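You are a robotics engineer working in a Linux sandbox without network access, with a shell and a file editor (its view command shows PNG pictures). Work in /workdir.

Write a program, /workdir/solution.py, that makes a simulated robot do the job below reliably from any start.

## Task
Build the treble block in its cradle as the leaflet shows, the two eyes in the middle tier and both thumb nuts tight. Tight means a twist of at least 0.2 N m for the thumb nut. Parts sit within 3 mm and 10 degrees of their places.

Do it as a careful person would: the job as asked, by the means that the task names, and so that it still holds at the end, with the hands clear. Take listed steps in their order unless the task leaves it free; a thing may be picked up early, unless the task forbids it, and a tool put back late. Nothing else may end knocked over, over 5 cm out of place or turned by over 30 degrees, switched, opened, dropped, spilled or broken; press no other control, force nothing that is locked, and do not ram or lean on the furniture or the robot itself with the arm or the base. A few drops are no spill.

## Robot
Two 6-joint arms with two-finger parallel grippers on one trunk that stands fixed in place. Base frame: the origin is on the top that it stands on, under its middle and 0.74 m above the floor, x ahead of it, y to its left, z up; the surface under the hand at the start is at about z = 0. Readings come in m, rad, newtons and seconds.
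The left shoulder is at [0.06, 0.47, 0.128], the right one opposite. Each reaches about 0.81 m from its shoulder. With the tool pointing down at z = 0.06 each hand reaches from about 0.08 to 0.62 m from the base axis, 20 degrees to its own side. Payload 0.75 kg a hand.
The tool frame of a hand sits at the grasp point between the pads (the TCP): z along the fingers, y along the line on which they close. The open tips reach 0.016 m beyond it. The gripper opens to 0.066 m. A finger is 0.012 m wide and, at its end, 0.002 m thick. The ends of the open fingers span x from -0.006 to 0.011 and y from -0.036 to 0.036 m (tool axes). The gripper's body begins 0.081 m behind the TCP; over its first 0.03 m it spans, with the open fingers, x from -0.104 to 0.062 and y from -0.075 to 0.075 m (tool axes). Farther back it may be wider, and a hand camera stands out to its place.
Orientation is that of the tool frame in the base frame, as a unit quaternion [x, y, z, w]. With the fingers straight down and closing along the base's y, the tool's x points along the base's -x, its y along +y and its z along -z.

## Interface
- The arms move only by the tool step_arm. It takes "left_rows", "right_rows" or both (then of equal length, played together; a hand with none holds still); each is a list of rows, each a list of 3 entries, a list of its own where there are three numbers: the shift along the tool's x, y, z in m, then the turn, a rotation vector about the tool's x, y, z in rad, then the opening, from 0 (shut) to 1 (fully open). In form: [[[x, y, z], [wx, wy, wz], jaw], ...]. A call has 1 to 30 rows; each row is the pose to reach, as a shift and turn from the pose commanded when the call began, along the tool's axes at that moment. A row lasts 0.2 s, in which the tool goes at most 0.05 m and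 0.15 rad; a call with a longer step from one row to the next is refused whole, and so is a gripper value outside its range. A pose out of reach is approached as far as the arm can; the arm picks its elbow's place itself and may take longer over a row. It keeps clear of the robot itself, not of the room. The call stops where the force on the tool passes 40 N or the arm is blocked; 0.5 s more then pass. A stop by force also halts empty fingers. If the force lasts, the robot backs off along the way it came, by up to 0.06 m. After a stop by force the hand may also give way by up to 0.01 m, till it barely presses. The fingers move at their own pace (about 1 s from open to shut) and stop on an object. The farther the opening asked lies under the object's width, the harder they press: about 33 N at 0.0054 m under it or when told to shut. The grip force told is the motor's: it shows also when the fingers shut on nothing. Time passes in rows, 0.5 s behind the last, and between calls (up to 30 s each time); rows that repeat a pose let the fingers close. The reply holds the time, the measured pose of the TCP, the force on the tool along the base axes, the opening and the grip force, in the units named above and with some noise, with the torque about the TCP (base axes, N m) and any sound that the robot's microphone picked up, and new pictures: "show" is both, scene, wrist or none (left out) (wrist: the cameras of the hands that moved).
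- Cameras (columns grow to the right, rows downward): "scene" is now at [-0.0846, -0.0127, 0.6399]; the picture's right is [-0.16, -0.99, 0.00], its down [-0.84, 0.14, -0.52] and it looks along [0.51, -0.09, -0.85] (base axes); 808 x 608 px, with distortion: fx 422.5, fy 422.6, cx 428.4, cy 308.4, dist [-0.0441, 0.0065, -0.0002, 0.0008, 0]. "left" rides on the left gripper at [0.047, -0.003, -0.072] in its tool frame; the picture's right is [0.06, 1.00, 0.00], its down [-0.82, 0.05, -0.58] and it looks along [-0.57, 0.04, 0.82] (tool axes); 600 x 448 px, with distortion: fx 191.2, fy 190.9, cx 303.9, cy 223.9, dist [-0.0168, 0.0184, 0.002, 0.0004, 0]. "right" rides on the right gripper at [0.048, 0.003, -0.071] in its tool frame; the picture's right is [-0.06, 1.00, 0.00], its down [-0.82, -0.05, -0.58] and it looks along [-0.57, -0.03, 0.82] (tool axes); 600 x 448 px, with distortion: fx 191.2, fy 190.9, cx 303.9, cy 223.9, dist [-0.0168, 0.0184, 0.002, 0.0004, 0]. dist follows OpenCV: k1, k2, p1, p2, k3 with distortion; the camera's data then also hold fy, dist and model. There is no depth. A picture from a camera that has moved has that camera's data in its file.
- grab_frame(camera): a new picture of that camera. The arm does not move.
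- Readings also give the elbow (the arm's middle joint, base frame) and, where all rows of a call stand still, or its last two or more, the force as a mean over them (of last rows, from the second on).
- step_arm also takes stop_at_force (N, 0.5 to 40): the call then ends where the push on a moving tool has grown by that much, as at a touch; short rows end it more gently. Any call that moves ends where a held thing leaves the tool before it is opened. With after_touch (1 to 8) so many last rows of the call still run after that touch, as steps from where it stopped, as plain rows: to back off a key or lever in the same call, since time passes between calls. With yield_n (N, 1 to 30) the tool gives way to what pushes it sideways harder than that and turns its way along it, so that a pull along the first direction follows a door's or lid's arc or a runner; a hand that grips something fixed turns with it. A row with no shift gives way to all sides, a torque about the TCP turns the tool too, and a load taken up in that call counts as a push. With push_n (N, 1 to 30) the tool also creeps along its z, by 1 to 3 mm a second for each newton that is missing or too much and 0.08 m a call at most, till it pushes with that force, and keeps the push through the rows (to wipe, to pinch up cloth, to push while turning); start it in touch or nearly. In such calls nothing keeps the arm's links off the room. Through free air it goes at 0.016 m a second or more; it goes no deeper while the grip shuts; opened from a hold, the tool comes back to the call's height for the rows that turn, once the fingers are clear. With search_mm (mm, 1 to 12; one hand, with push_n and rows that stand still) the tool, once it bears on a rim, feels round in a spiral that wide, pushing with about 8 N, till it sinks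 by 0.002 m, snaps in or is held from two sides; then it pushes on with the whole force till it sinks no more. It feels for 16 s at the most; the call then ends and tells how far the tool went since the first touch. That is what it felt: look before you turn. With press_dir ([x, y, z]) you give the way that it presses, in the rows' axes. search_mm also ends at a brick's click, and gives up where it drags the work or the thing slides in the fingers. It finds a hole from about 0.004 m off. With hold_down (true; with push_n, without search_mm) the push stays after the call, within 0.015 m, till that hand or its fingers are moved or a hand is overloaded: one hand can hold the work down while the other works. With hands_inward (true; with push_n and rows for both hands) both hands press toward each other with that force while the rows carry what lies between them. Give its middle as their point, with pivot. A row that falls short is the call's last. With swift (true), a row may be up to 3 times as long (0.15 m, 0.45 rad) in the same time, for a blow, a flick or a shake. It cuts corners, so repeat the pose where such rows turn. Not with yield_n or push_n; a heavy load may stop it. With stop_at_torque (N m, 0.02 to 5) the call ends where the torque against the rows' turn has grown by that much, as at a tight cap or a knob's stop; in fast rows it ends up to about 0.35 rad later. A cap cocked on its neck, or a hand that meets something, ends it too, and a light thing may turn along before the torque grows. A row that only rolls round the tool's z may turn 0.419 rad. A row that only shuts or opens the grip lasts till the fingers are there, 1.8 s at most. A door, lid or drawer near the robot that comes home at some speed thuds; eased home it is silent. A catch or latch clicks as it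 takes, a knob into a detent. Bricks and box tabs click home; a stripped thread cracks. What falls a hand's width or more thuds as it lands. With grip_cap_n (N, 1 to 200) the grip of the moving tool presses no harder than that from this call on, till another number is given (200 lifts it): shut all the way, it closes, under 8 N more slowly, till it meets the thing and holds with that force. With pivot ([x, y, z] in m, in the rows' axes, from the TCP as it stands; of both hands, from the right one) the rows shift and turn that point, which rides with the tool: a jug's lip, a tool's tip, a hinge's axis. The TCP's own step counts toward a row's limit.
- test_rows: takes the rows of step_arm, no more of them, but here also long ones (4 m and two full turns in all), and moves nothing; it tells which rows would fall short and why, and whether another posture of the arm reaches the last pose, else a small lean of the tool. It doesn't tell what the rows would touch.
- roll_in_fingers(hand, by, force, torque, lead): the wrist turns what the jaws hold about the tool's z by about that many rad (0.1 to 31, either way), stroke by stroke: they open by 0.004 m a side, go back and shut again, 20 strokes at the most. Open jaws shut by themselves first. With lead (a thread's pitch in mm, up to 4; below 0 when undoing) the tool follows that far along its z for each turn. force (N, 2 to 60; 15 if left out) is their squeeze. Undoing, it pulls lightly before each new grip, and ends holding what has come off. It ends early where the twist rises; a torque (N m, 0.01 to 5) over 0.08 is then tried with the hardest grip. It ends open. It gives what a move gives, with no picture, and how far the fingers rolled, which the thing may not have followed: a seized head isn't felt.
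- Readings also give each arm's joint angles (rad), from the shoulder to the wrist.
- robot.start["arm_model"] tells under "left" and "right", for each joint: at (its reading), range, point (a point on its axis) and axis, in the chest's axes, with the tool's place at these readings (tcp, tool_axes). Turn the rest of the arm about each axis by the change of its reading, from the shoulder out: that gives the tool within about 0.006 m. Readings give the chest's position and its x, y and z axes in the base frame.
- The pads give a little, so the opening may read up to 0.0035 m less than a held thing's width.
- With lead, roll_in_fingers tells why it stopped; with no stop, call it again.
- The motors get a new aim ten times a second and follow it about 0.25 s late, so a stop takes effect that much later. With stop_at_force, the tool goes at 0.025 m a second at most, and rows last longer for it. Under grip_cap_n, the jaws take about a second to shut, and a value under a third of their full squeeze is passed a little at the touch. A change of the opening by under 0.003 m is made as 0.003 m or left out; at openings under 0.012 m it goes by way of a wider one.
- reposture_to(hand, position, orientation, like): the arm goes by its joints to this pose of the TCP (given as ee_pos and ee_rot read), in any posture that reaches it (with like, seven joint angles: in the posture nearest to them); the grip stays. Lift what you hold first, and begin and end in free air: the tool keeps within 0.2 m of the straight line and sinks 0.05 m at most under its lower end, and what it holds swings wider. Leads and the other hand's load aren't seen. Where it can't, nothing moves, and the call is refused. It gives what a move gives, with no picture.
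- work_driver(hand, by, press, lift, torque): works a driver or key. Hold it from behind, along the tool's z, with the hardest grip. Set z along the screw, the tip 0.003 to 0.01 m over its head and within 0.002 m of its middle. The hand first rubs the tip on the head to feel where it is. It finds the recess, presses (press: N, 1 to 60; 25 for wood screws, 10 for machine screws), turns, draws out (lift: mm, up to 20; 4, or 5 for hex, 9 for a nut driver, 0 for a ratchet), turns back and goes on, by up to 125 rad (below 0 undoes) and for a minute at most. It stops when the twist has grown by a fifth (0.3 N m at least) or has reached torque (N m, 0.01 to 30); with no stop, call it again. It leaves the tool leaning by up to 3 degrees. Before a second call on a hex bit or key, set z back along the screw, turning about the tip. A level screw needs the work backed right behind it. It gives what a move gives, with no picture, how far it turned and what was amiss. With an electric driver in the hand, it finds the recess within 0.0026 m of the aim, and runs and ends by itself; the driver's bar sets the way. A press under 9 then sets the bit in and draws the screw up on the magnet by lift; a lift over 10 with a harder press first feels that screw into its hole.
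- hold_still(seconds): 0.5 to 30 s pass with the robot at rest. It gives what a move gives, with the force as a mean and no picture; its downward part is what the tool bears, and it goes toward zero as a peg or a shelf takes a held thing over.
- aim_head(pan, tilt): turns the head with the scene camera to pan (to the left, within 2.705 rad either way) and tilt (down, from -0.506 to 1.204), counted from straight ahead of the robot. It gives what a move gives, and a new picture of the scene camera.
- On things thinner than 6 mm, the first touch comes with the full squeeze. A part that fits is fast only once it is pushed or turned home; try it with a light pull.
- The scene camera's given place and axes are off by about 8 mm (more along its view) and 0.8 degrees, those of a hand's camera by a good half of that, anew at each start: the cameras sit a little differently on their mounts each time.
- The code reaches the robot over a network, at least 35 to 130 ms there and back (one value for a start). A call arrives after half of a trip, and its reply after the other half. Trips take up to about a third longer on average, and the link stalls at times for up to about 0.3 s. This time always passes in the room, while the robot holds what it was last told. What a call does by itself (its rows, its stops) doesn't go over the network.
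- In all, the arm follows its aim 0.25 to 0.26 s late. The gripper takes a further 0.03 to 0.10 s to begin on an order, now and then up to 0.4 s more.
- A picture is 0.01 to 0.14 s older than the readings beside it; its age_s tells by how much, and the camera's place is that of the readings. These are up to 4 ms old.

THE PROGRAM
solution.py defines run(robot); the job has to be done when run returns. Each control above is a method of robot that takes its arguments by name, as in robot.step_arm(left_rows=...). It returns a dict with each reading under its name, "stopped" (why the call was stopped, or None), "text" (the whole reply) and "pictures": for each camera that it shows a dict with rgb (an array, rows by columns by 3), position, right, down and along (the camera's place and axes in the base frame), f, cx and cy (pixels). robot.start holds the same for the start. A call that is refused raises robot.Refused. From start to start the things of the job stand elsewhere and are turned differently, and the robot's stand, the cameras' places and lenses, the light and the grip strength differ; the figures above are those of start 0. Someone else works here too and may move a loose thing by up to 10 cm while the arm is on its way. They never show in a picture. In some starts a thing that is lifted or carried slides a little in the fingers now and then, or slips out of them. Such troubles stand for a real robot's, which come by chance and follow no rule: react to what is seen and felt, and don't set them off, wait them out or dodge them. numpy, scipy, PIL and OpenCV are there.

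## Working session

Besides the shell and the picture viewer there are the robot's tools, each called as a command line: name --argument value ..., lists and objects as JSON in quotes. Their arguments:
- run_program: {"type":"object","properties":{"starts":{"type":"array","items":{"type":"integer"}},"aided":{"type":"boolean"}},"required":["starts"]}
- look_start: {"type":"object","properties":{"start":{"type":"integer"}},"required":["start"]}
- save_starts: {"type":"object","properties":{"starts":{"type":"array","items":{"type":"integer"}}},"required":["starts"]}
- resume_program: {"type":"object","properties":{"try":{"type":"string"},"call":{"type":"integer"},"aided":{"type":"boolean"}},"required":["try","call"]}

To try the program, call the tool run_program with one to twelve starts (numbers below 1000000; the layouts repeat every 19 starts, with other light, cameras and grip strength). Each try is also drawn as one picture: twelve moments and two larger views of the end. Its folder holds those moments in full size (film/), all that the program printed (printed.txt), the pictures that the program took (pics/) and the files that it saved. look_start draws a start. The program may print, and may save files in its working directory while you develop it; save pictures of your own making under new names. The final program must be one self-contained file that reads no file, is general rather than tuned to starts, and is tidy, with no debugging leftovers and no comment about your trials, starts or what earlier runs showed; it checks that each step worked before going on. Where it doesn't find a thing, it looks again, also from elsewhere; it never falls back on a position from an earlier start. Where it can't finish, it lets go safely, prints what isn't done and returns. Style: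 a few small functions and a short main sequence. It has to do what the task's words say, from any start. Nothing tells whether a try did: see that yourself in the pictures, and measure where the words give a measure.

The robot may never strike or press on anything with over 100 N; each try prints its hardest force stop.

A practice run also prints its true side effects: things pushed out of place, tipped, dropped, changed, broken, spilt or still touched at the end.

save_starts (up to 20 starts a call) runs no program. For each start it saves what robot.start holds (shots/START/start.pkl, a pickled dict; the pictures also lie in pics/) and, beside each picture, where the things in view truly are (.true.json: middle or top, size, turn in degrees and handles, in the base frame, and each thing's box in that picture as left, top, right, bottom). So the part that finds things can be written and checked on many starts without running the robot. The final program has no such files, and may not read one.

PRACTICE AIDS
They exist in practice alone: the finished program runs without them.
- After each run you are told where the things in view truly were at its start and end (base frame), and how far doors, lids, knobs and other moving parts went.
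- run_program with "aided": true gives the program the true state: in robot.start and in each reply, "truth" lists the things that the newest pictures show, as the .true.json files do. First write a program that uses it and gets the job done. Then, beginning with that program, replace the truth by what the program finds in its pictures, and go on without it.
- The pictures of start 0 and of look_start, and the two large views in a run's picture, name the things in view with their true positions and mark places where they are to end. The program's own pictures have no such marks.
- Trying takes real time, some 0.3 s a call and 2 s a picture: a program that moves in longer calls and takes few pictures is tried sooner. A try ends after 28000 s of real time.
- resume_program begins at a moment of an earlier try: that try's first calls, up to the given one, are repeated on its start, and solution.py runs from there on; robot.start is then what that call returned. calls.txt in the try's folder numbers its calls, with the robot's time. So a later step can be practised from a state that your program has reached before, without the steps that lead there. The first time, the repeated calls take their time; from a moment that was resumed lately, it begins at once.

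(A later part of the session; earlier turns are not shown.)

```bash
cd /workdir && cat s/g_world.py w/log2.py; cat w/ed.py
```

```text
# ---------------------------------------------------------------- looking

STOCK = {"cradle": 1, "bolted cheek": 1, "partition": 2, "strapped cheek": 1, "wooden spacer": 4,
         "small eye": 1, "large eye": 1, "bush": 3, "sheave": 3, "nut": 2}
TWINS = {"bush": "nut", "nut": "bush", "small eye": "large eye", "large eye": "small eye"}
# Turn toward the middle, radius, height, lean, side lean and roll of the tool for each calibration picture.
SWEEP = ((0.1, 0.46, 0.18, 0.0, 0.0, 0.0), (0.15, 0.3, 0.17, -0.2, 0.2, 0.9), (0.6, 0.27, 0.21, 0.1, 0.0, -0.7),
         (1.15, 0.3, 0.17, -0.1, -0.2, 0.2), (1.2, 0.47, 0.17, 0.1, 0.0, 1.5), (0.9, 0.5, 0.17, 0.25, 0.0, 2.6),
         (0.8, 0.38, 0.24, 0.3, 0.3, 1.0), (1.0, 0.5, 0.17, 0.45, -0.1, -0.1), (0.95, 0.52, 0.16, 0.2, 0.1, -1.3),
         (0.6, 0.46, 0.17, 0.1, -0.3, -2.4), (0.45, 0.38, 0.2, 0.4, -0.3, -0.6))


def likely_poses(table, relief, kind, spot):
    """Of all the ways in which a part may lie at this spot, those that suit the colours best."""
    body, sight, fits = BODIES[kind], (spot - table.eye) / (spot - table.eye)[2], []
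    reach = np.full(2, int(np.ptp(body) / 4 / CELL) + 4)
    for k, up in enumerate(np.linspace(1, -1, 120)[:120 if kind == "nut" else 70]):
        for spin in np.arange(0, 2 * np.pi / LOOKS_ALIKE[kind], 0.3):
            R = turn(2, 2.4 * k) @ turn(1, np.arccos(up)) @ turn(2, spin)
            T = pose(R, spot - R @ (body.min(0) + body.max(0)) / 2)
            fits += [table.match(kind, shifted(T, sight * rise), reach) for rise in relief.rests(apply(T, body[::2]))
                     if spot[2] + rise < table.eye[2] - 0.05]
    return [T for _, _, T in sorted(fits, key=lambda fit: -fit[0] * max(fit[1], 0))[:150 if len(fits) < 400 else 40]]


class World:
    """The arms, the things on the table, and the looking that keeps both known."""

    def __init__(self, robot):
        self.robot, self.belief, self.head = robot, Belief(), Camera("scene")
        self.arms = [Arm(robot, side) for side in SIDES]
        self.things, self.table, self.leaflet = [], TABLE, None
        self.errors = [self.head.error] + [error for arm in self.arms for error in arm.errors]
        for error in self.errors:
            self.belief.doubt(error, error.sigma)

    def loose(self, kind=None):
        return [t for t in self.things if not t.built and not t.holder and kind in (None, t.kind)]

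    def one(self, kind):
        if kind in self.missing():
            raise Trouble(f"the {kind} was not found")
        return next(thing for thing in self.things if thing.kind == kind)

    def relief(self, without=None):
        return Relief([t for t in self.things if not t.holder and t is not without], self.table, self.leaflet)

    def park(self, arm):
        q = np.array([0.1 * SIDES[arm.side], -0.3, 1.6, 0, 1.7, 0])
        if abs(arm.goal - q).max() > 0.01:
            arm.travel(q, self.relief())

    def make_room(self, arm):
        for other in self.arms:
            if other is not arm:
                self.park(other)

    def view(self, camera, reply):
        """The camera's picture, less what the hands, the arms and the leaflet hide."""
        view, back = camera.view(reply), inv(camera.place())
        ball = np.vstack([np.eye(3), -np.eye(3)]) * 0.055
        for arm in self.arms:
            hand = apply(back @ arm.tool(), HAND_POINTS + HAND_SPREAD * arm.width)
            pieces = [hand[HAND_SPREAD[:, 1] > 0], hand[HAND_SPREAD[:, 1] < 0]]
            if arm is not camera.arm:
                at = chain(arm.q, arm.side)[2]
                joints = [at[0] * [1, 1, 0], at[0], at[2], at[3]]
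                pieces += [hand[HAND_SPREAD[:, 1] == 0]]
                pieces += [apply(back, np.vstack([a + ball, b + ball])) for a, b in zip(joints, joints[1:])]
            for piece in pieces:
                if (piece[:, 2] > 0.01).any():
                    view.cover(piece[piece[:, 2] > 0.01], 4)
        if self.leaflet is not None:
            sheet = apply(back, np.vstack([np.linspace(a, b, 9) for a in self.leaflet for b in self.leaflet]))
            if (sheet[:, 2] > 0.01).any():
                view.cover(sheet[sheet[:, 2] > 0.01], 3)
        return view

    def sightings(self, view, camera, known=(), least=0.38):
        """What the picture shows on the table besides the known things: kind, pose and quality, best first."""
        table, found = TableMap(view, camera.place(), self.table), []
        for thing in known:
            table.strike(thing.kind, thing.place())
        for kind, T, score in table.things(STOCK):
            fits = [(k, *fit_on_table(view, camera.place(), k, T)) for k in {kind, TWINS.get(kind, kind)}]
            kind, T, share = max(fits, key=lambda fit: fit[2])
            if share > least and share + score > least + 0.6:
                found.append((kind, T, share + score))
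        return sorted(found, key=lambda sighting: -sighting[2])

    def missing(self):
        return [kind for kind, n in STOCK.items() if sum(thing.kind == kind for thing in self.things) < n]

    def add(self, kind, T, sigma=LYING):
        self.things.append(Thing(kind, T))
        self.belief.doubt(self.things[-1], sigma)

    def drift(self, arm):
        """What the last picture told about this arm's local error fades as the hand moves on."""
        move = untwist(inv(arm.pictured) @ forward(arm.q, arm.side))
        keep = 0.95 * np.exp(-np.linalg.norm(move[:3]) / 0.15 - np.linalg.norm(move[3:]) / 0.7)
        arm.local.value, arm.pictured = arm.local.value * keep, forward(arm.q, arm.side)
        self.belief.doubt(arm.local, arm.local.sigma * np.sqrt(1 - keep ** 2), keep)

    def edges_in(self, view, camera, things):
        """The visible edges of each of these things."""
        back, eye = inv(camera.place()), camera.place()[:3, 3]
        near = [(t, back @ t.place()) for t in self.things
                if camera.arm is None or np.linalg.norm(t.place()[:3, 3] - eye) < 0.42]
        edges = {}
        for thing, T in near:
            if thing in things:
                others = [(t.kind, at) for t, at in near if t is not thing and
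                          (t.holder or gap(t.place(), thing.place()) < (0.25 if t.kind == "bolted cheek" else 0.12))]
                edges[thing] = visible_edges(view, thing.kind, T, others)
        return {thing: e for thing, e in edges.items() if len(e) >= 25}

    def track(self, view, camera, things, reach=4):
        """Fits the things' edges in the picture. Returns for each thing in sight the share of edges that fit."""
        edges, shares = self.edges_in(view, camera, things), {}
        shifts = {}
        for thing, e in edges.items():
            T = inv(camera.place()) @ thing.place()
            uv, normal = view.across(apply(T, e[:, :3]), e[:, 3:] @ T[:3, :3].T)[:2]
            shift, score = view.best_shift(uv, normal, reach)
            if score > 0.12:
                shifts[thing] = (e[:, :3].mean(0), view.pixels(apply(T, e[:, :3].mean(0))) + shift)

        def evidence(step):
            back, found = inv(camera.place()), []
            if step is None:
                return [(t, *spot_evidence(view, back @ t.place(), *spot, 1.5)) for t, spot in shifts.items()]
            if step == 2.5:
                edges.update(self.edges_in(view, camera, shifts))
            for thing in shifts:
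                H, g, shares[thing] = edge_evidence(view, edges[thing], back @ thing.place(), step)
                if step > 2.5 or shares[thing] > 0.35:
                    found.append((thing, H, g))
            return found

        self.belief.update(camera, evidence, (None, 4, 3, 2.5, 2, 1.5))
        return {thing: shares.get(thing, 0) for thing in edges}

    def look(self, arm, also=(), reach=4):
        """Takes in the picture of the arm's last move. Returns the share of fitting edges of each thing in sight."""
        self.drift(arm)
        arm.view = self.view(arm.camera, arm.reply)
        things = [t for t in self.things if not t.built or t.kind == "bolted cheek" or t in also]
        shares = self.track(arm.view, arm.camera, things, reach)
        self.debug(arm, shares)  #DBG
        return shares

    def forget_moved(self, view, camera, shares):
        """Forgets the loose things that are gone from their places, or show up nearby. Tells if there are any."""
        unseen = [thing for thing in self.loose() if shares.get(thing, 0) < 0.3]
        gone = [thing for thing in unseen if thing in shares and self.in_plain_sight(view, camera, thing)]
        for kind, T, quality in self.sightings(view, camera, self.things):
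            if quality > 1.3 and kind not in self.missing() + [thing.kind for thing in gone]:
                gone += [thing for thing in unseen if thing.kind == kind and 0.015 < gap(T, thing.T) < 0.12][:1]
        gone and print("gone", [(t.kind, t.T[:2, 3].round(3), shares.get(t)) for t in gone])  #DBG
        self.things = [thing for thing in self.things if thing not in gone]
        return bool(gone)

    def in_plain_sight(self, view, camera, thing):
        edges = self.edges_in(view, camera, [thing]).get(thing, ())
        near = camera.arm is None or np.linalg.norm(thing.T[:3, 3] - camera.place()[:3, 3]) < 0.25
        return near and thing.kind != "cradle" and len(edges) > 0.4 * sum(len(p.rims) for p in SHAPES[thing.kind])

    def views(self, first):
        """Pictures of the table, one after the other: the first arm's last one, the head's, and a sweep of each hand."""
        if first:
            shares = self.look(first)
            yield first.view, first.camera, shares
        view = self.overview()
        yield view, self.head, self.track(view, self.head, self.loose())
        for arm in self.arms:
            for q in self.sweep(arm):
                self.make_room(arm)
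                arm.travel(q, self.relief(), show=True)
                shares = self.look(arm)
                yield arm.view, arm.camera, shares

    def recount(self, first=None):
        """Checks where things are, and goes on looking while a part is missing."""
        tried = []
        for view, camera, shares in self.views(first):
            self.forget_moved(view, camera, shares)
            if self.missing():
                table, relief = self.unexplained(view, camera), self.relief()
                for kind in self.missing():
                    spots = [relief.meets(table.eye, blob) for blob in table.blobs(kind)]
                    spots = [s for s in spots if all(k != kind or np.linalg.norm(s - t) > 0.02 for k, t in tried)]
                    for spot in spots[:2]:
                        if kind in self.missing():
                            tried.append((kind, spot))
                            self.examine(kind, spot)
            if not self.missing():
                return

    def unexplained(self, view, camera):
        table = TableMap(view, camera.place(), self.table)
        table.explain([(thing.kind, thing.place()) for thing in self.things])
        return table

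    def examine(self, kind, spot):
        """Looks closely at a spot where a part may lie any way up, and adds the part if it is there."""
        relief, fits = self.relief(), [(0, None)]
        ways = [Way(arm, grip, 1, flat(*spot[:2], yaw, spot[2]), relief, 0, 0.12)
                for arm in self.arms for grip in PEEKS for yaw in np.arange(4) * np.pi / 2]
        print("examine", kind, spot.round(3))  #DBG
        for way in cheapest(ways, 3):
            way.arm.jaw = OPENING
            self.make_room(way.arm)
            way.arm.travel(way.arm.joints_for(way.tool), relief, show=True)
            self.look(way.arm)
            table = self.unexplained(way.arm.view, way.arm.camera)
            spots = [relief.meets(table.eye, blob) for blob in table.blobs(kind)]
            spots = [other for other in spots if np.hypot(*(other - spot)[:2]) < 0.05]
            if spots:
                fits.append(self.best_pose(way.arm, table, kind, likely_poses(table, relief, kind, spots[0])))
            if not spots or fits[-1][0] > 1.2:
                break
        self.adopt(kind, *max(fits, key=lambda fit: fit[0]))

    def best_pose(self, arm, table, kind, starts):
        """Fits a part's edges from each of these poses. Returns the best fit's quality and pose."""
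        camera, relief, fits = arm.camera.place(), self.relief(), [(0, None)]
        others = [(thing.kind, inv(camera) @ thing.T) for thing in self.things if gap(thing.T, starts[0]) < 0.12]
        for start in starts:
            T, share = fit_edges(arm.view, kind, inv(camera) @ start, spread(3, 100), (8, 6, 4, 3, 2, 2), others)
            T = camera @ T
            if T[2, 2] < 0 and kind not in ONE_WAY_UP:
                T = T @ pose(turn(0, np.pi), UP * BODIES[kind][:, 2].max())
            level = tilt_of(T) < 0.2 and T[2, 3] < 4 * MM
            if level:
                T, share = fit_on_table(arm.view, camera, kind, upright(T))
            body = apply(T, BODIES[kind])
            if share > 0.5 and body[:, 2].min() > -6 * MM and relief.clearance(body, EASY) < 5 * MM:
                fits.append((share + table.match(kind, T, np.array([1, 1]))[1] / 2 + 0.08 * level, T))
        quality, T = max(fits, key=lambda fit: fit[0])  #DBG
        print("fit", kind, "%.2f" % quality, T is not None and (T[:3, 3].round(3), "tilt %.0f" % np.degrees(tilt_of(T))))  #DBG
        return max(fits, key=lambda fit: fit[0])

    def adopt(self, kind, quality, T):
        if quality > 0.75:
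            self.add(kind, T, LYING if T[2, 3] == 0 else spread(2, 60))

    def sweep(self, arm):
        """Joint angles from which the hand's camera sees its half of the table, turned all sorts of ways."""
        relief, sign = self.relief(), -SIDES[arm.side]
        for heading, radius, height, lean, side_lean, roll in SWEEP:
            R = turn(2, sign * heading)
            T = pose(R @ turn(1, -lean) @ turn(0, sign * side_lean) @ DOWN @ turn(2, sign * roll),
                     shoulder(arm.side) * [1, 1, 0] + R[:, 0] * radius + UP * height)
            q = inverse(T, arm.side)
            if room_to_limits(q) > 0 and relief.clearance(apply(T, arm.cloud()), WIDE) > 0.025:
                yield q

    def overview(self):
        for arm in self.arms:
            self.park(arm)
        return self.view(self.head, self.robot.aim_head(pan=0.0, tilt=1.0))

    def pin_down(self, view, camera):
        """Pairs what a hand camera shows with the things, under the shift that most pairs share."""
        found = self.sightings(view, camera, least=0.3)
        pairs = [(thing, T) for kind, T, _ in found for thing in self.loose(kind) if gap(T, thing.T) < 0.07]
        shifts = np.array([T[:2, 3] - thing.T[:2, 3] for thing, T in pairs]).reshape(-1, 2)
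        votes = [np.exp(-((shifts - s) ** 2).sum(1) / 0.015 ** 2).sum() - 10 * np.hypot(*s) for s in shifts]
        back, middle = inv(camera.place()), UP * SIGHT_LEVEL
        spots = [(thing, view.pixels(apply(back @ T, middle))) for (thing, T), s in zip(pairs, shifts)
                 if np.hypot(*(s - shifts[np.argmax(votes)])) < 0.02]
        return spots

    def take_spots(self, view, camera, spots):
        self.belief.update(camera, lambda _: [
            (t, *spot_evidence(view, inv(camera.place()) @ t.T, UP * SIGHT_LEVEL, uv, 2)) for t, uv in spots], range(3))

    def survey(self):
        """Finds the things with the head, then calibrates the arms on them."""
        view = self.overview()
        self.table, self.leaflet = TableMap(view, self.head.place()).furniture()
        view.cover(apply(inv(self.head.place()), self.leaflet), 3)
        for kind, T, _ in self.sightings(view, self.head):
            if kind in self.missing() and all(gap(T, thing.T) > 0.015 for thing in self.things):
                self.add(kind, T)
        print("table", self.table.ravel().round(3), self.leaflet[:2, :2].ravel().round(3), self.missing())  #DBG
        self.track(view, self.head, self.things)
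        shots = [(self.head, view, None)]
        for arm in self.arms:
            for q in self.sweep(arm):
                arm.travel(q, self.relief(), show=True)
                self.drift(arm)
                view = self.view(arm.camera, arm.reply)
                self.take_spots(view, arm.camera, self.pin_down(view, arm.camera))
                shots.append((arm.camera, view, arm.q))
            self.park(arm)
        for reach in (5, 3):
            self.calibrate(shots, reach)
        self.recount()

    def calibrate(self, shots, reach):
        """Goes through the pictures anew, by their edges, starting from what they have given so far."""
        for error in self.errors:
            self.belief.doubt(error, error.sigma)
        for thing in self.things:
            self.belief.doubt(thing, LYING)
        now = [arm.q for arm in self.arms]
        for camera, view, q in shots:
            if camera.arm:
                camera.arm.set_joints(q)
                self.drift(camera.arm)
            shares = self.track(view, camera, self.things, reach)
            print("poor", camera.name, " ".join(f"{s:.2f}" for s in shares.values())) if reach < 4 and np.mean(list(shares.values())) < 0.75 else 0  #DBG
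        for arm, q in zip(self.arms, now):
            arm.set_joints(q)
            reach < 4 and print(arm.side, *[(e.value * 1e3).round(1) for e in arm.errors])  #DBG


# ---- dev wrapper
import pickle as _pk, io as _io, time as _tm
np.set_printoptions(precision=3, suppress=True, linewidth=170)
class Logged:
    def __init__(s, robot):
        s._r=robot; s.start=robot.start; s.Refused=robot.Refused; s.log=[('start',{},s._strip(robot.start),None)]; s.base=0
    def _strip(s,r):
        r=dict(r)
        r['pictures']={c:{k:(cv2.imencode('.png',v,[cv2.IMWRITE_PNG_COMPRESSION,1])[1] if k=='rgb' else v) for k,v in p.items()} for c,p in r.get('pictures',{}).items()}
        return r
    def __getattr__(s,name):
        f=getattr(s._r,name)
        def call(**kw):
            r=f(**kw); s.log.append((name,kw,s._strip(r),None)); return r
        return call
CLASSES={k:v for k,v in globals().items() if isinstance(v,type)}
LOOKS=[]; STATES={}; DETAIL=[]
def _debug(w,arm,shares):
    cam=arm.camera.place()
    LOOKS.append((len(w.robot.log)-1 if hasattr(w.robot,'log') else 0,arm.side,cam,[(t.kind,t.place(),shares.get(t),bool(t.holder),t.built) for t in w.things],cv2.imencode('.png',arm.view.free)[1],arm.tool()))
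World.debug=_debug
class _P(_pk.Pickler):
    def persistent_id(s,o):
        if isinstance(o,Logged): return 'robot'
        if isinstance(o,View): return 'none'
        if isinstance(o,dict) and 'pictures' in o: return 'reply'
        if isinstance(o,type) and CLASSES.get(o.__name__) is o: return o.__name__
class _U(_pk.Unpickler):
    def persistent_load(s,n): return {'robot':ROBOT,'none':None,'reply':ROBOT.start}[n] if n in('robot','none','reply') else CLASSES[n]
_fit=fit_part; _steps=steps; _print=print
def print(*a):
    line=' '.join(map(str,a)); DETAIL.append(f'[{ROBOT.base+len(ROBOT.log)-1} L{len(LOOKS)-1}] {line}')
    if not line.startswith(('  ','plan','left [','right [','table','poor')): _print(DETAIL[-1])
def fit_part(world,*step):
    f=_io.BytesIO(); _P(f).dump(world); k=_steps().index(step); STATES[k]=(ROBOT.base+len(ROBOT.log)-1,f.getvalue()); print('  STEP',k,step[0])
    return _fit(world,*step)
_run=run
def run(robot):
    global ROBOT,World,steps
    ROBOT=Logged(robot); t=_tm.time()
    if robot.start['t']>0:
        ROBOT.base,blob=RESUME; w=_U(_io.BytesIO(blob)).load(); w.survey=lambda:None; World=lambda r:w; steps=lambda:_steps()[RESUME_STEP:]
        for a in w.arms: a.read(robot.start)
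        type(w).survey=lambda s:None; del w.survey
    try: _run(ROBOT)
    except Trouble as e: print('TROUBLE',e)
    finally:
        _pk.dump(ROBOT.log,open('log.pkl','wb')); _pk.dump(LOOKS,open('looks.pkl','wb')); _pk.dump(STATES,open('states.pkl','wb'))
        open('detail.txt','w').write('\n'.join(DETAIL)+'\n'); _print('real %.0f cpu %.0f'%(_tm.time()-t,_tm.process_time()))
def sub(f,a,b,n=1):
    s=open(f).read(); assert s.count(a)>=1,(f,a); assert n==0 or s.count(a)==n,(f,a,s.count(a)); open(f,'w').write(s.replace(a,b))
def cut(f,a,b,new):
    s=open(f).read(); i=s.index(a); j=s.index(b,i) if b else len(s); open(f,'w').write(s[:i]+new+s[j:])
```

```bash
cd /workdir && ls runs | tail -8 && nproc && cut -c1-190 runs/028_start40/detail.txt | head -150
```

```text
022_start12
023_start12
024_start12
025_start12
026_start12
027_start12
028_start35
028_start40
2
[7 L-1] add bush [ 0.356 -0.077] 1.43
[7 L-1] table [ 0.002 -0.633  0.798  0.671] [ 0.631 -0.2    0.631  0.243] []
[33 L-1] left [  1.2  10.5  -9.4  -3.2  10.7 -36.2] [ 0.  -0.3  1.  -0.1  0.2  0. ] [ 4.2  1.1  0.3  1.9 -3.6 -4.2] [ 0.3 -0.1  0.  -0.4  0.4  0.1] [  6.1   3.3 -12.8   9.    2.5   0.4]
[33 L-1] right [-15.    1.2  -6.9  37.5  12.3 -40.4] [ 0.  -0.3 -0.2  1.  -5.3  0. ] [ 1.3 -3.2  0.8  1.6  3.7  0.7] [-0.1  0.1  0.5 -0.6  0.2  0.3] [-0.7  1.8 10.5  1.4 -0.5 -1.3]
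[34 L-1]   STEP 0 bolted cheek
[34 L-1] plan bolted cheek 0.8 left direct w 12 lean -5 drop 0 take 0.3 put 0.5 [0.53 0.33]
[37 L0]   pick [ 1.  -0.5  0.2] share 0.89
[38 L1]   pick [-0.8 -0.5 -2.3] share 0.86
[39 L1]   width 11.2 of 12.0 32.9
[40 L2]   in hand [ 0.6 -0.3  2.6 -3.5 -1.4  1.4]
[42 L4]   line 10 [ 0.7  0.5 -0.2  4.4 -3.9 -3.3] 0.94
[43 L5]   line 10 [ 0.3  0.6 -2.4 -0.4 -2.1 -0.5] 0.94
[44 L5]   lower 0 [-0.3  0.3  0.4 -3.9  2.3  2.4] [ 15.4 -18.5  14.7]
[46 L6]   put [-0.1  0.1  0.2 -1.4  2.8  1.7] share 0.87
[47 L6]   STEP 1 wooden spacer
[47 L6] plan wooden spacer 2.8 left direct w 54 lean 5 drop 0 take 0.3 put 0.3 [0.42 0.39]
[50 L7]   pick [ 1.1 -0.8  2.3] share 0.91
[51 L8]   pick [ 1.3 -0.   0.1] share 0.88
[52 L8]   width 51.7 of 53.6 32.7
[53 L9]   in hand [ 0.9 -0.5  0.8 -2.4  0.5 -1.5]
[56 L11]   line 101 [-0.2 -0.8  0.5 -4.3  5.6  0.2] 0.83
[57 L11]   lower 87 [ 0.6  1.  -1.9  3.3 -1.3  3.8] [ 4.6 -6.   6.2]
[58 L12]   line 88 [ 0.3  0.8 -2.4  2.6 -0.9  0.8] 0.87
[59 L13]   line 88 [-0.7  0.5  0.8 -1.8 -0.1  1.9] 0.87
[60 L14]   line 88 [-0.7 -0.1  1.6 -1.7  4.4 -1.7] 0.88
[61 L14]   lower 74 [-0.2  0.5 -0.3 -0.   2.9 -1.8] [ 3.5 -4.3  6.5]
[62 L14]   lower 55 [-0.3  0.3  0.6 -2.2  3.  -0.9] [ 2.9 -3.3  6.4]
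[63 L14]   lower 37 [-0.3  0.4 -0.3 -2.6  3.3 -1.5] [ 3.6 -4.6  6.4]
[64 L14]   lower 18 [ 0.4  0.8 -0.2 -0.5  2.6 -2.1] [ 0.4 -0.9  6.4]
[65 L14]   lower 0 [-0.4 -0.6  4.9 -4.2  5.8 -0.9] [-4.4  6.  10.4]
[66 L14]   settle [-0.4 -0.6  4.9 -4.2  5.8 -0.9] [-4.3  5.3  9.4]
[67 L15] wiggle wooden spacer 0 4.9 [-0.1 -0.2  3.6 -5.3  5.5  8.5] [-1.1  1.9  7.2]
[68 L16] wiggle wooden spacer 0 3.6 [ 0.2 -0.5  3.7 -4.8 -1.3  9.8] [-5.3  7.   4.7]
[70 L17]   put [-0.4 -0.2 -0.2 -9.1  5.6 16.6] share 0.83
[71 L17]   STEP 2 wooden spacer
[71 L17] plan wooden spacer 2.9 left direct w 28 lean -35 drop 0 take 0.3 put 0.7 [0.25 0.4 ]
[74 L18]   pick [-1.5  0.4 -0.2] share 0.67
[75 L19]   pick [-0.8  0.   0.8] share 0.71
[76 L19]   width 26.5 of 28.0 32.5
[77 L20]   in hand [ 0.7 -0.8 -0.2  3.2  2.4 21.5]
[81 L22]   line 101 [ 0.1  0.8 -0.5  1.1 -1.5  1.3] 0.86
[82 L22]   lower 87 [ 0.5  0.8  0.7  3.2 -2.7 -1.1] [ 0.8 -3.1  5.9]
[83 L23]   line 88 [-0.3  0.5 -1.3  1.1  4.  -2.5] 0.88
[84 L24]   line 88 [-0.1  0.3  0.2  0.4 -1.  -1.6] 0.86
[85 L24]   lower 74 [ 0.2  0.1  0.5  0.8 -0.1 -0.8] [-1.4  2.2  4.1]
[86 L24]   lower 56 [ 0.2  0.2 -0.7  1.3 -2.7 -1.8] [ 3.4 -6.7  5.9]
[87 L24]   lower 37 [ 0.2  0.1  0.7  3.  -2.8 -2. ] [ 1.8 -4.5  5.9]
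[88 L24]   lower 19 [ 0.2 -0.   0.8  3.1 -1.4 -1.1] [ 1.8 -5.   4.9]
[89 L24]   lower 0 [ 0.3  0.2  0.6  4.7 -3.3 -1.1] [ 0.8 -3.5  4.4]
[91 L25]   put [-0.   0.2 -0.5 -2.3 -0.7 -6.8] share 0.86
[92 L25]   STEP 3 bush
[92 L25] plan bush 2.6 right direct w 19 lean -15 drop 3 take 0.2 put 2.2 [ 0.18 -0.27]
[98 L26]   pick [ 0.2 -1.5  1.1] share 0.89
[99 L27]   pick [ 0.7 -0.5 -0.3] share 0.71
[100 L27]   width 18.9 of 19.4 33.0
[101 L28]   in hand [-0.5  0.6  0.8 -2.6  6.4 -1.5]
[104 L30]   line 88 [-0.6  1.4 -0.5 -7.2  5.   0.9] 0.60
[105 L31]   line 88 [-0.4 -0.8 -5.  -4.6 -6.1 -2.2] 0.62
[106 L32]   line 88 [ 1.  -0.3 -0.7 -2.9 -1.6  2.8] 0.73
[107 L33]   line 88 [ 0.4 -0.8 -1.5 -1.2 -2.7 -0.2] 0.75
[108 L34]   line 88 [-0.5  0.7 -0.3 -6.   6.2  3.3] 0.79
[109 L34]   lower 74 [-0.8  0.6  3.9 -5.2  4.4  1. ] [16.2 22.9  2.6]
[110 L34]   settle [-0.8  0.6  4.1 -5.4  4.6  1. ] [15.  20.1  1.4]
[111 L35] slid? bush 0.79 0.60 [-0.7 -0.8  0.9 -3.3 15.2 -0.8]
[111 L36] wiggle bush 74 4.1 [  0.3  -0.6   7.7 -21.3  21.8  -0.1] [ 7.2  9.7 -1.7]
[112 L37] wiggle bush 74 7.7 [  0.7  -0.    6.  -20.1  20.6  -3.5] [-5.8 -8.5 -8.4]
[113 L38]   line 88 [ 0.1 -1.2 -6.2  2.2 -7.6  0.4] 0.73
[114 L39]   line 88 [ 0.5  0.8  2.9 -1.7  6.  -3.9] 0.77
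[115 L40]   line 88 [ 0.7  0.5 -0.  -1.9  4.  -3.1] 0.77
[116 L41]   line 88 [ 1.4  0.7 -5.2  6.  -9.3 -0.5] 0.79
[117 L42]   line 88 [ 0.4  1.2 -1.8  3.2 -3.5  2.2] 0.79
[118 L43]   line 88 [ 1.2  0.   0.3 -1.1 -4.2  3.6] 0.83
[119 L44]   line 88 [-1.3  0.9  1.3  2.5  2.2 -3.6] 0.77
[120 L45]   line 88 [-0.7 -0.3  2.  -2.9  6.1  1.4] 0.83
[121 L45]   lower 74 [-0.5 -0.   6.8  2.1  7.  -1.7] [20.9 29.6  6.5]
[122 L45]   settle [-0.6 -0.1  6.9  1.6  7.7 -1.9] [18.8 26.7  5.2]
[123 L46] wiggle bush 74 6.9 [-1.5 -0.9 12.6 -6.2 20.9  0.4] [15.9 22.4  5.5]
[124 L47] wiggle bush 74 12.6 [-0.9 -1.2 15.2 -9.  20.1 -3.1] [-6.8 -9.8 -6.8]
[125 L48]   line 88 [ 0.3 -0.9 -0.9  1.7 -0.2 -0.6] 0.81
[126 L49]   line 88 [ 0.5 -0.7 -0.3 -0.9 -1.5  2.2] 0.83
[127 L50]   line 88 [ 0.2 -0.7 -0.4  0.4  2.7  2. ] 0.85
[128 L50]   lower 74 [ 0.1 -0.1  3.  -1.9  6.3 -3.9] [21.9 31.4  5. ]
[129 L50]   settle [-0.1  0.1  0.   2.9  3.3 -1.5] [-16.6 -24.1  -6.1]
[130 L50]   lower 56 [-0.5  0.2  6.1 -2.4  7.2 -7. ] [19.5 27.7  4. ]
[131 L50]   settle [-0.8  0.2  2.6 -3.4  5.8 -2.1] [4.1 5.  8. ]
[132 L50]   lower 39 [-0.6 -0.1  8.  -4.  10.6 -2.1] [17.9 25.6  1.9]
[133 L50]   settle [-0.1  0.   2.4 -2.4  0.8 -2.9] [-13.3 -19.   -2.5]
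[134 L50]   lower 21 [-0.8 -0.3  3.2 -2.1  0.5 -2.5] [4.8 8.4 5. ]
[135 L50]   settle [-0.8 -0.3  2.8 -2.   0.5 -2.6] [4.6 6.6 5.5]
[136 L50]   lower 3 [-0.8 -0.3  3.7 -2.   3.  -6.3] [4.4 7.1 6.1]
[137 L50]   settle [-0.7 -0.3  3.2 -1.9  2.8 -6.4] [3.7 4.4 5.2]
[139 L51]   put [-0.5  0.1 -0.6  1.7 -1.5  0. ] share 0.73
[140 L51]   STEP 4 sheave
[140 L51] plan sheave 0.8 left direct w 52 lean 5 drop 0 take 0.3 put 0.3 [ 0.2  -0.03]
[146 L52]   pick [ 0.7 -1.1  1. ] share 0.89
[147 L53]   pick [ 0.2 -1.   0.7] share 0.78
[148 L53]   width 50.0 of 51.7 33.0
[149 L54]   in hand [ 0.1  0.7 -0.1 -2.5 -6.2 -2.9]
[151 L56]   line 88 [-0.8 -0.9 -0.6 -4.6 -5.4  3.1] 0.68
[152 L57]   line 88 [-0.5  0.  -1.4 -3.6 -1.2  2.8] 0.69
[153 L57]   lower 74 [-1.   0.5 -3.1  6.5  1.8 -2.3] [-11.7  16.2  -4.3]
[154 L57]   lower 57 [-0.2 -0.7  1.1  4.7  1.4 -0.8] [ 4.3 -4.8  6.8]
[155 L57]   lower 44 [-0.7  0.2  0.5  5.4  2.3  0. ] [ 3.6 -4.2  6.1]
[156 L57]   lower 30 [-1.3  0.9  0.4  7.9  3.9  0.7] [ 4.2 -5.8  5.8]
[157 L58]   line 20 [-1.1  0.5 -0.  -0.4 -1.3  0.2] 0.66
[158 L59]   line 20 [-0.1  0.6 -1.  -1.3  0.7 -0.9] 0.67
[159 L59]   lower 6 [ 0.6 -0.1  1.6 -5.7 -1.3  0.5] [ 2.7 -4.1  5.9]
[160 L59]   lower 0 [ 0.1  0.8  1.  -4.3  0.9  1.5] [ 4.2 -5.1  5.6]
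[162 L60]   put [-0.1  0.4 -0.4  2.5 18.3 -0. ] share 0.67
[163 L60]   STEP 5 partition
[163 L60] plan partition 1.5 right direct w 58 lean -15 drop 0 take 0.3 put 0.9 [ 0.42 -0.18]
[168 L61] Trying again, as the partition is not where it was
[173 L62] add partition [ 0.32  -0.175] 1.87
[173 L62] plan partition 1.7 right direct w 58 lean -25 drop 0 take 0.3 put 0.6 [ 0.32 -0.17]
[176 L63]   pick [1.4 0.5 2.7] share 0.94
[177 L64]   pick [0.7 1.3 1. ] share 0.78
[178 L64]   width 57.1 of 58.0 32.7
[179 L65]   in hand [-1.   0.3 -0.7 -4.6  2.5 -1.5]
[181 L67]   line 84 [ 0.7  1.4  0.4  2.5  8.  -1.5] 0.85
[182 L68]   line 84 [ 0.5  0.1 -2.1 -1.2 -2.3 -0.2] 0.86
[183 L68]   lower 70 [ 0.6  0.5  0.7  1.8 -0.6 -1.4] [4.2 5.3 5.9]
[184 L69]   line 71 [-0.4 -0.5 -0.8  2.9 -1.9 -0.8] 0.85
[185 L70]   line 71 [ 0.2 -0.1  1.9  2.5  1.7 -0.4] 0.86
[186 L70]   lower 57 [-0.1  0.4  1.6 -4.2  3.2 -3. ] [3.2 3.2 6.3]
[187 L70]   lower 39 [-0.1  0.6  2.1 -2.  -1.6  0.3] [0.  0.1 6.8]
[188 L70]   lower 20 [-0.3  0.7  1.2 -2.8  0.  -1. ] [1.1 1.4 6.5]
[189 L70]   lower 0 [-0.3  0.7  0.9 -2.3  0.   0.7] [2.8 4.6 9.5]
[191 L71]   put [-0.1  0.3 -0.3  9.  -1.9  0.6] share 0.79
[192 L71]   STEP 6 small eye
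[192 L71] plan small eye 1.0 left direct w 53 lean -15 drop 0 take 0.2 put 0.6 [0.34 0.48]
[196 L72]   pick [0.1 1.1 2.5] share 0.76
[197 L73]   pick [ 0.1 -0.3  0.1] share 0.73
[198 L73]   width 52.4 of 53.4 33.2
[199 L74]   in hand [ 0.3 -0.3 -0.1 -3.8 -1.6  7.3]
[202 L76]   line 74 [ 0.6 -0.3 -3.1 -2.4 -5.6  2.9] 0.79
[203 L76]   lower 60 [ 0.3 -1.1 -0.2  0.4 -0.9  1.1] [ 20.2 -19.3   1.4]
[204 L77]   line 61 [-0.5 -0.5 -0.3 -1.2 -4.7  2.8] 0.74
[205 L78]   line 61 [ 1.   1.3 -4.6 -2.  -6.   1.6] 0.81
[206 L79]   line 61 [ 0.2 -0.1 -1.9 -1.6 -2.6  2.6] 0.79
[207 L79]   lower 47 [ 0.6 -0.5 -1.2  1.4 -0.9 -0.1] [ 6.4 -7.   4.8]
[208 L79]   lower 31 [ 0.1 -0.2  0.5  0.1 -0.1  1.1] [ 5.7 -5.5  4.8]
[209 L79]   lower 15 [-0.1 -0.6  4.3 -3.8  2.2  2.5] [ 4.1 -3.4  5.2]
[210 L79]   settle [ 0.1 -0.3  3.2 -2.8  1.8  0.9] [ 4.6 -4.5  5.8]
[211 L79]   lower 0 [-0.7 -0.6  2.8 -2.6  3.2 -1.6] [ 3.1 -3.8  5.1]
[212 L79]   settle [-0.6 -0.6  2.4 -2.3  2.8 -2.4] [ 1.9 -2.3  3.6]
[214 L80]   put [ -0.4  -0.2  -2.3 -17.2 -10.6  -4.5] share 0.85
[215 L80]   STEP 7 large eye
[215 L80] plan large eye 4.0 left direct w 54 lean 15 drop 1 take 0.6 put 0.6 [0.28 0.28]
[219 L81]   pick [ 2.1 -0.7  2. ] share 0.60
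[220 L82]   pick [ 0.1 -1.6  1.8] share 0.48
```

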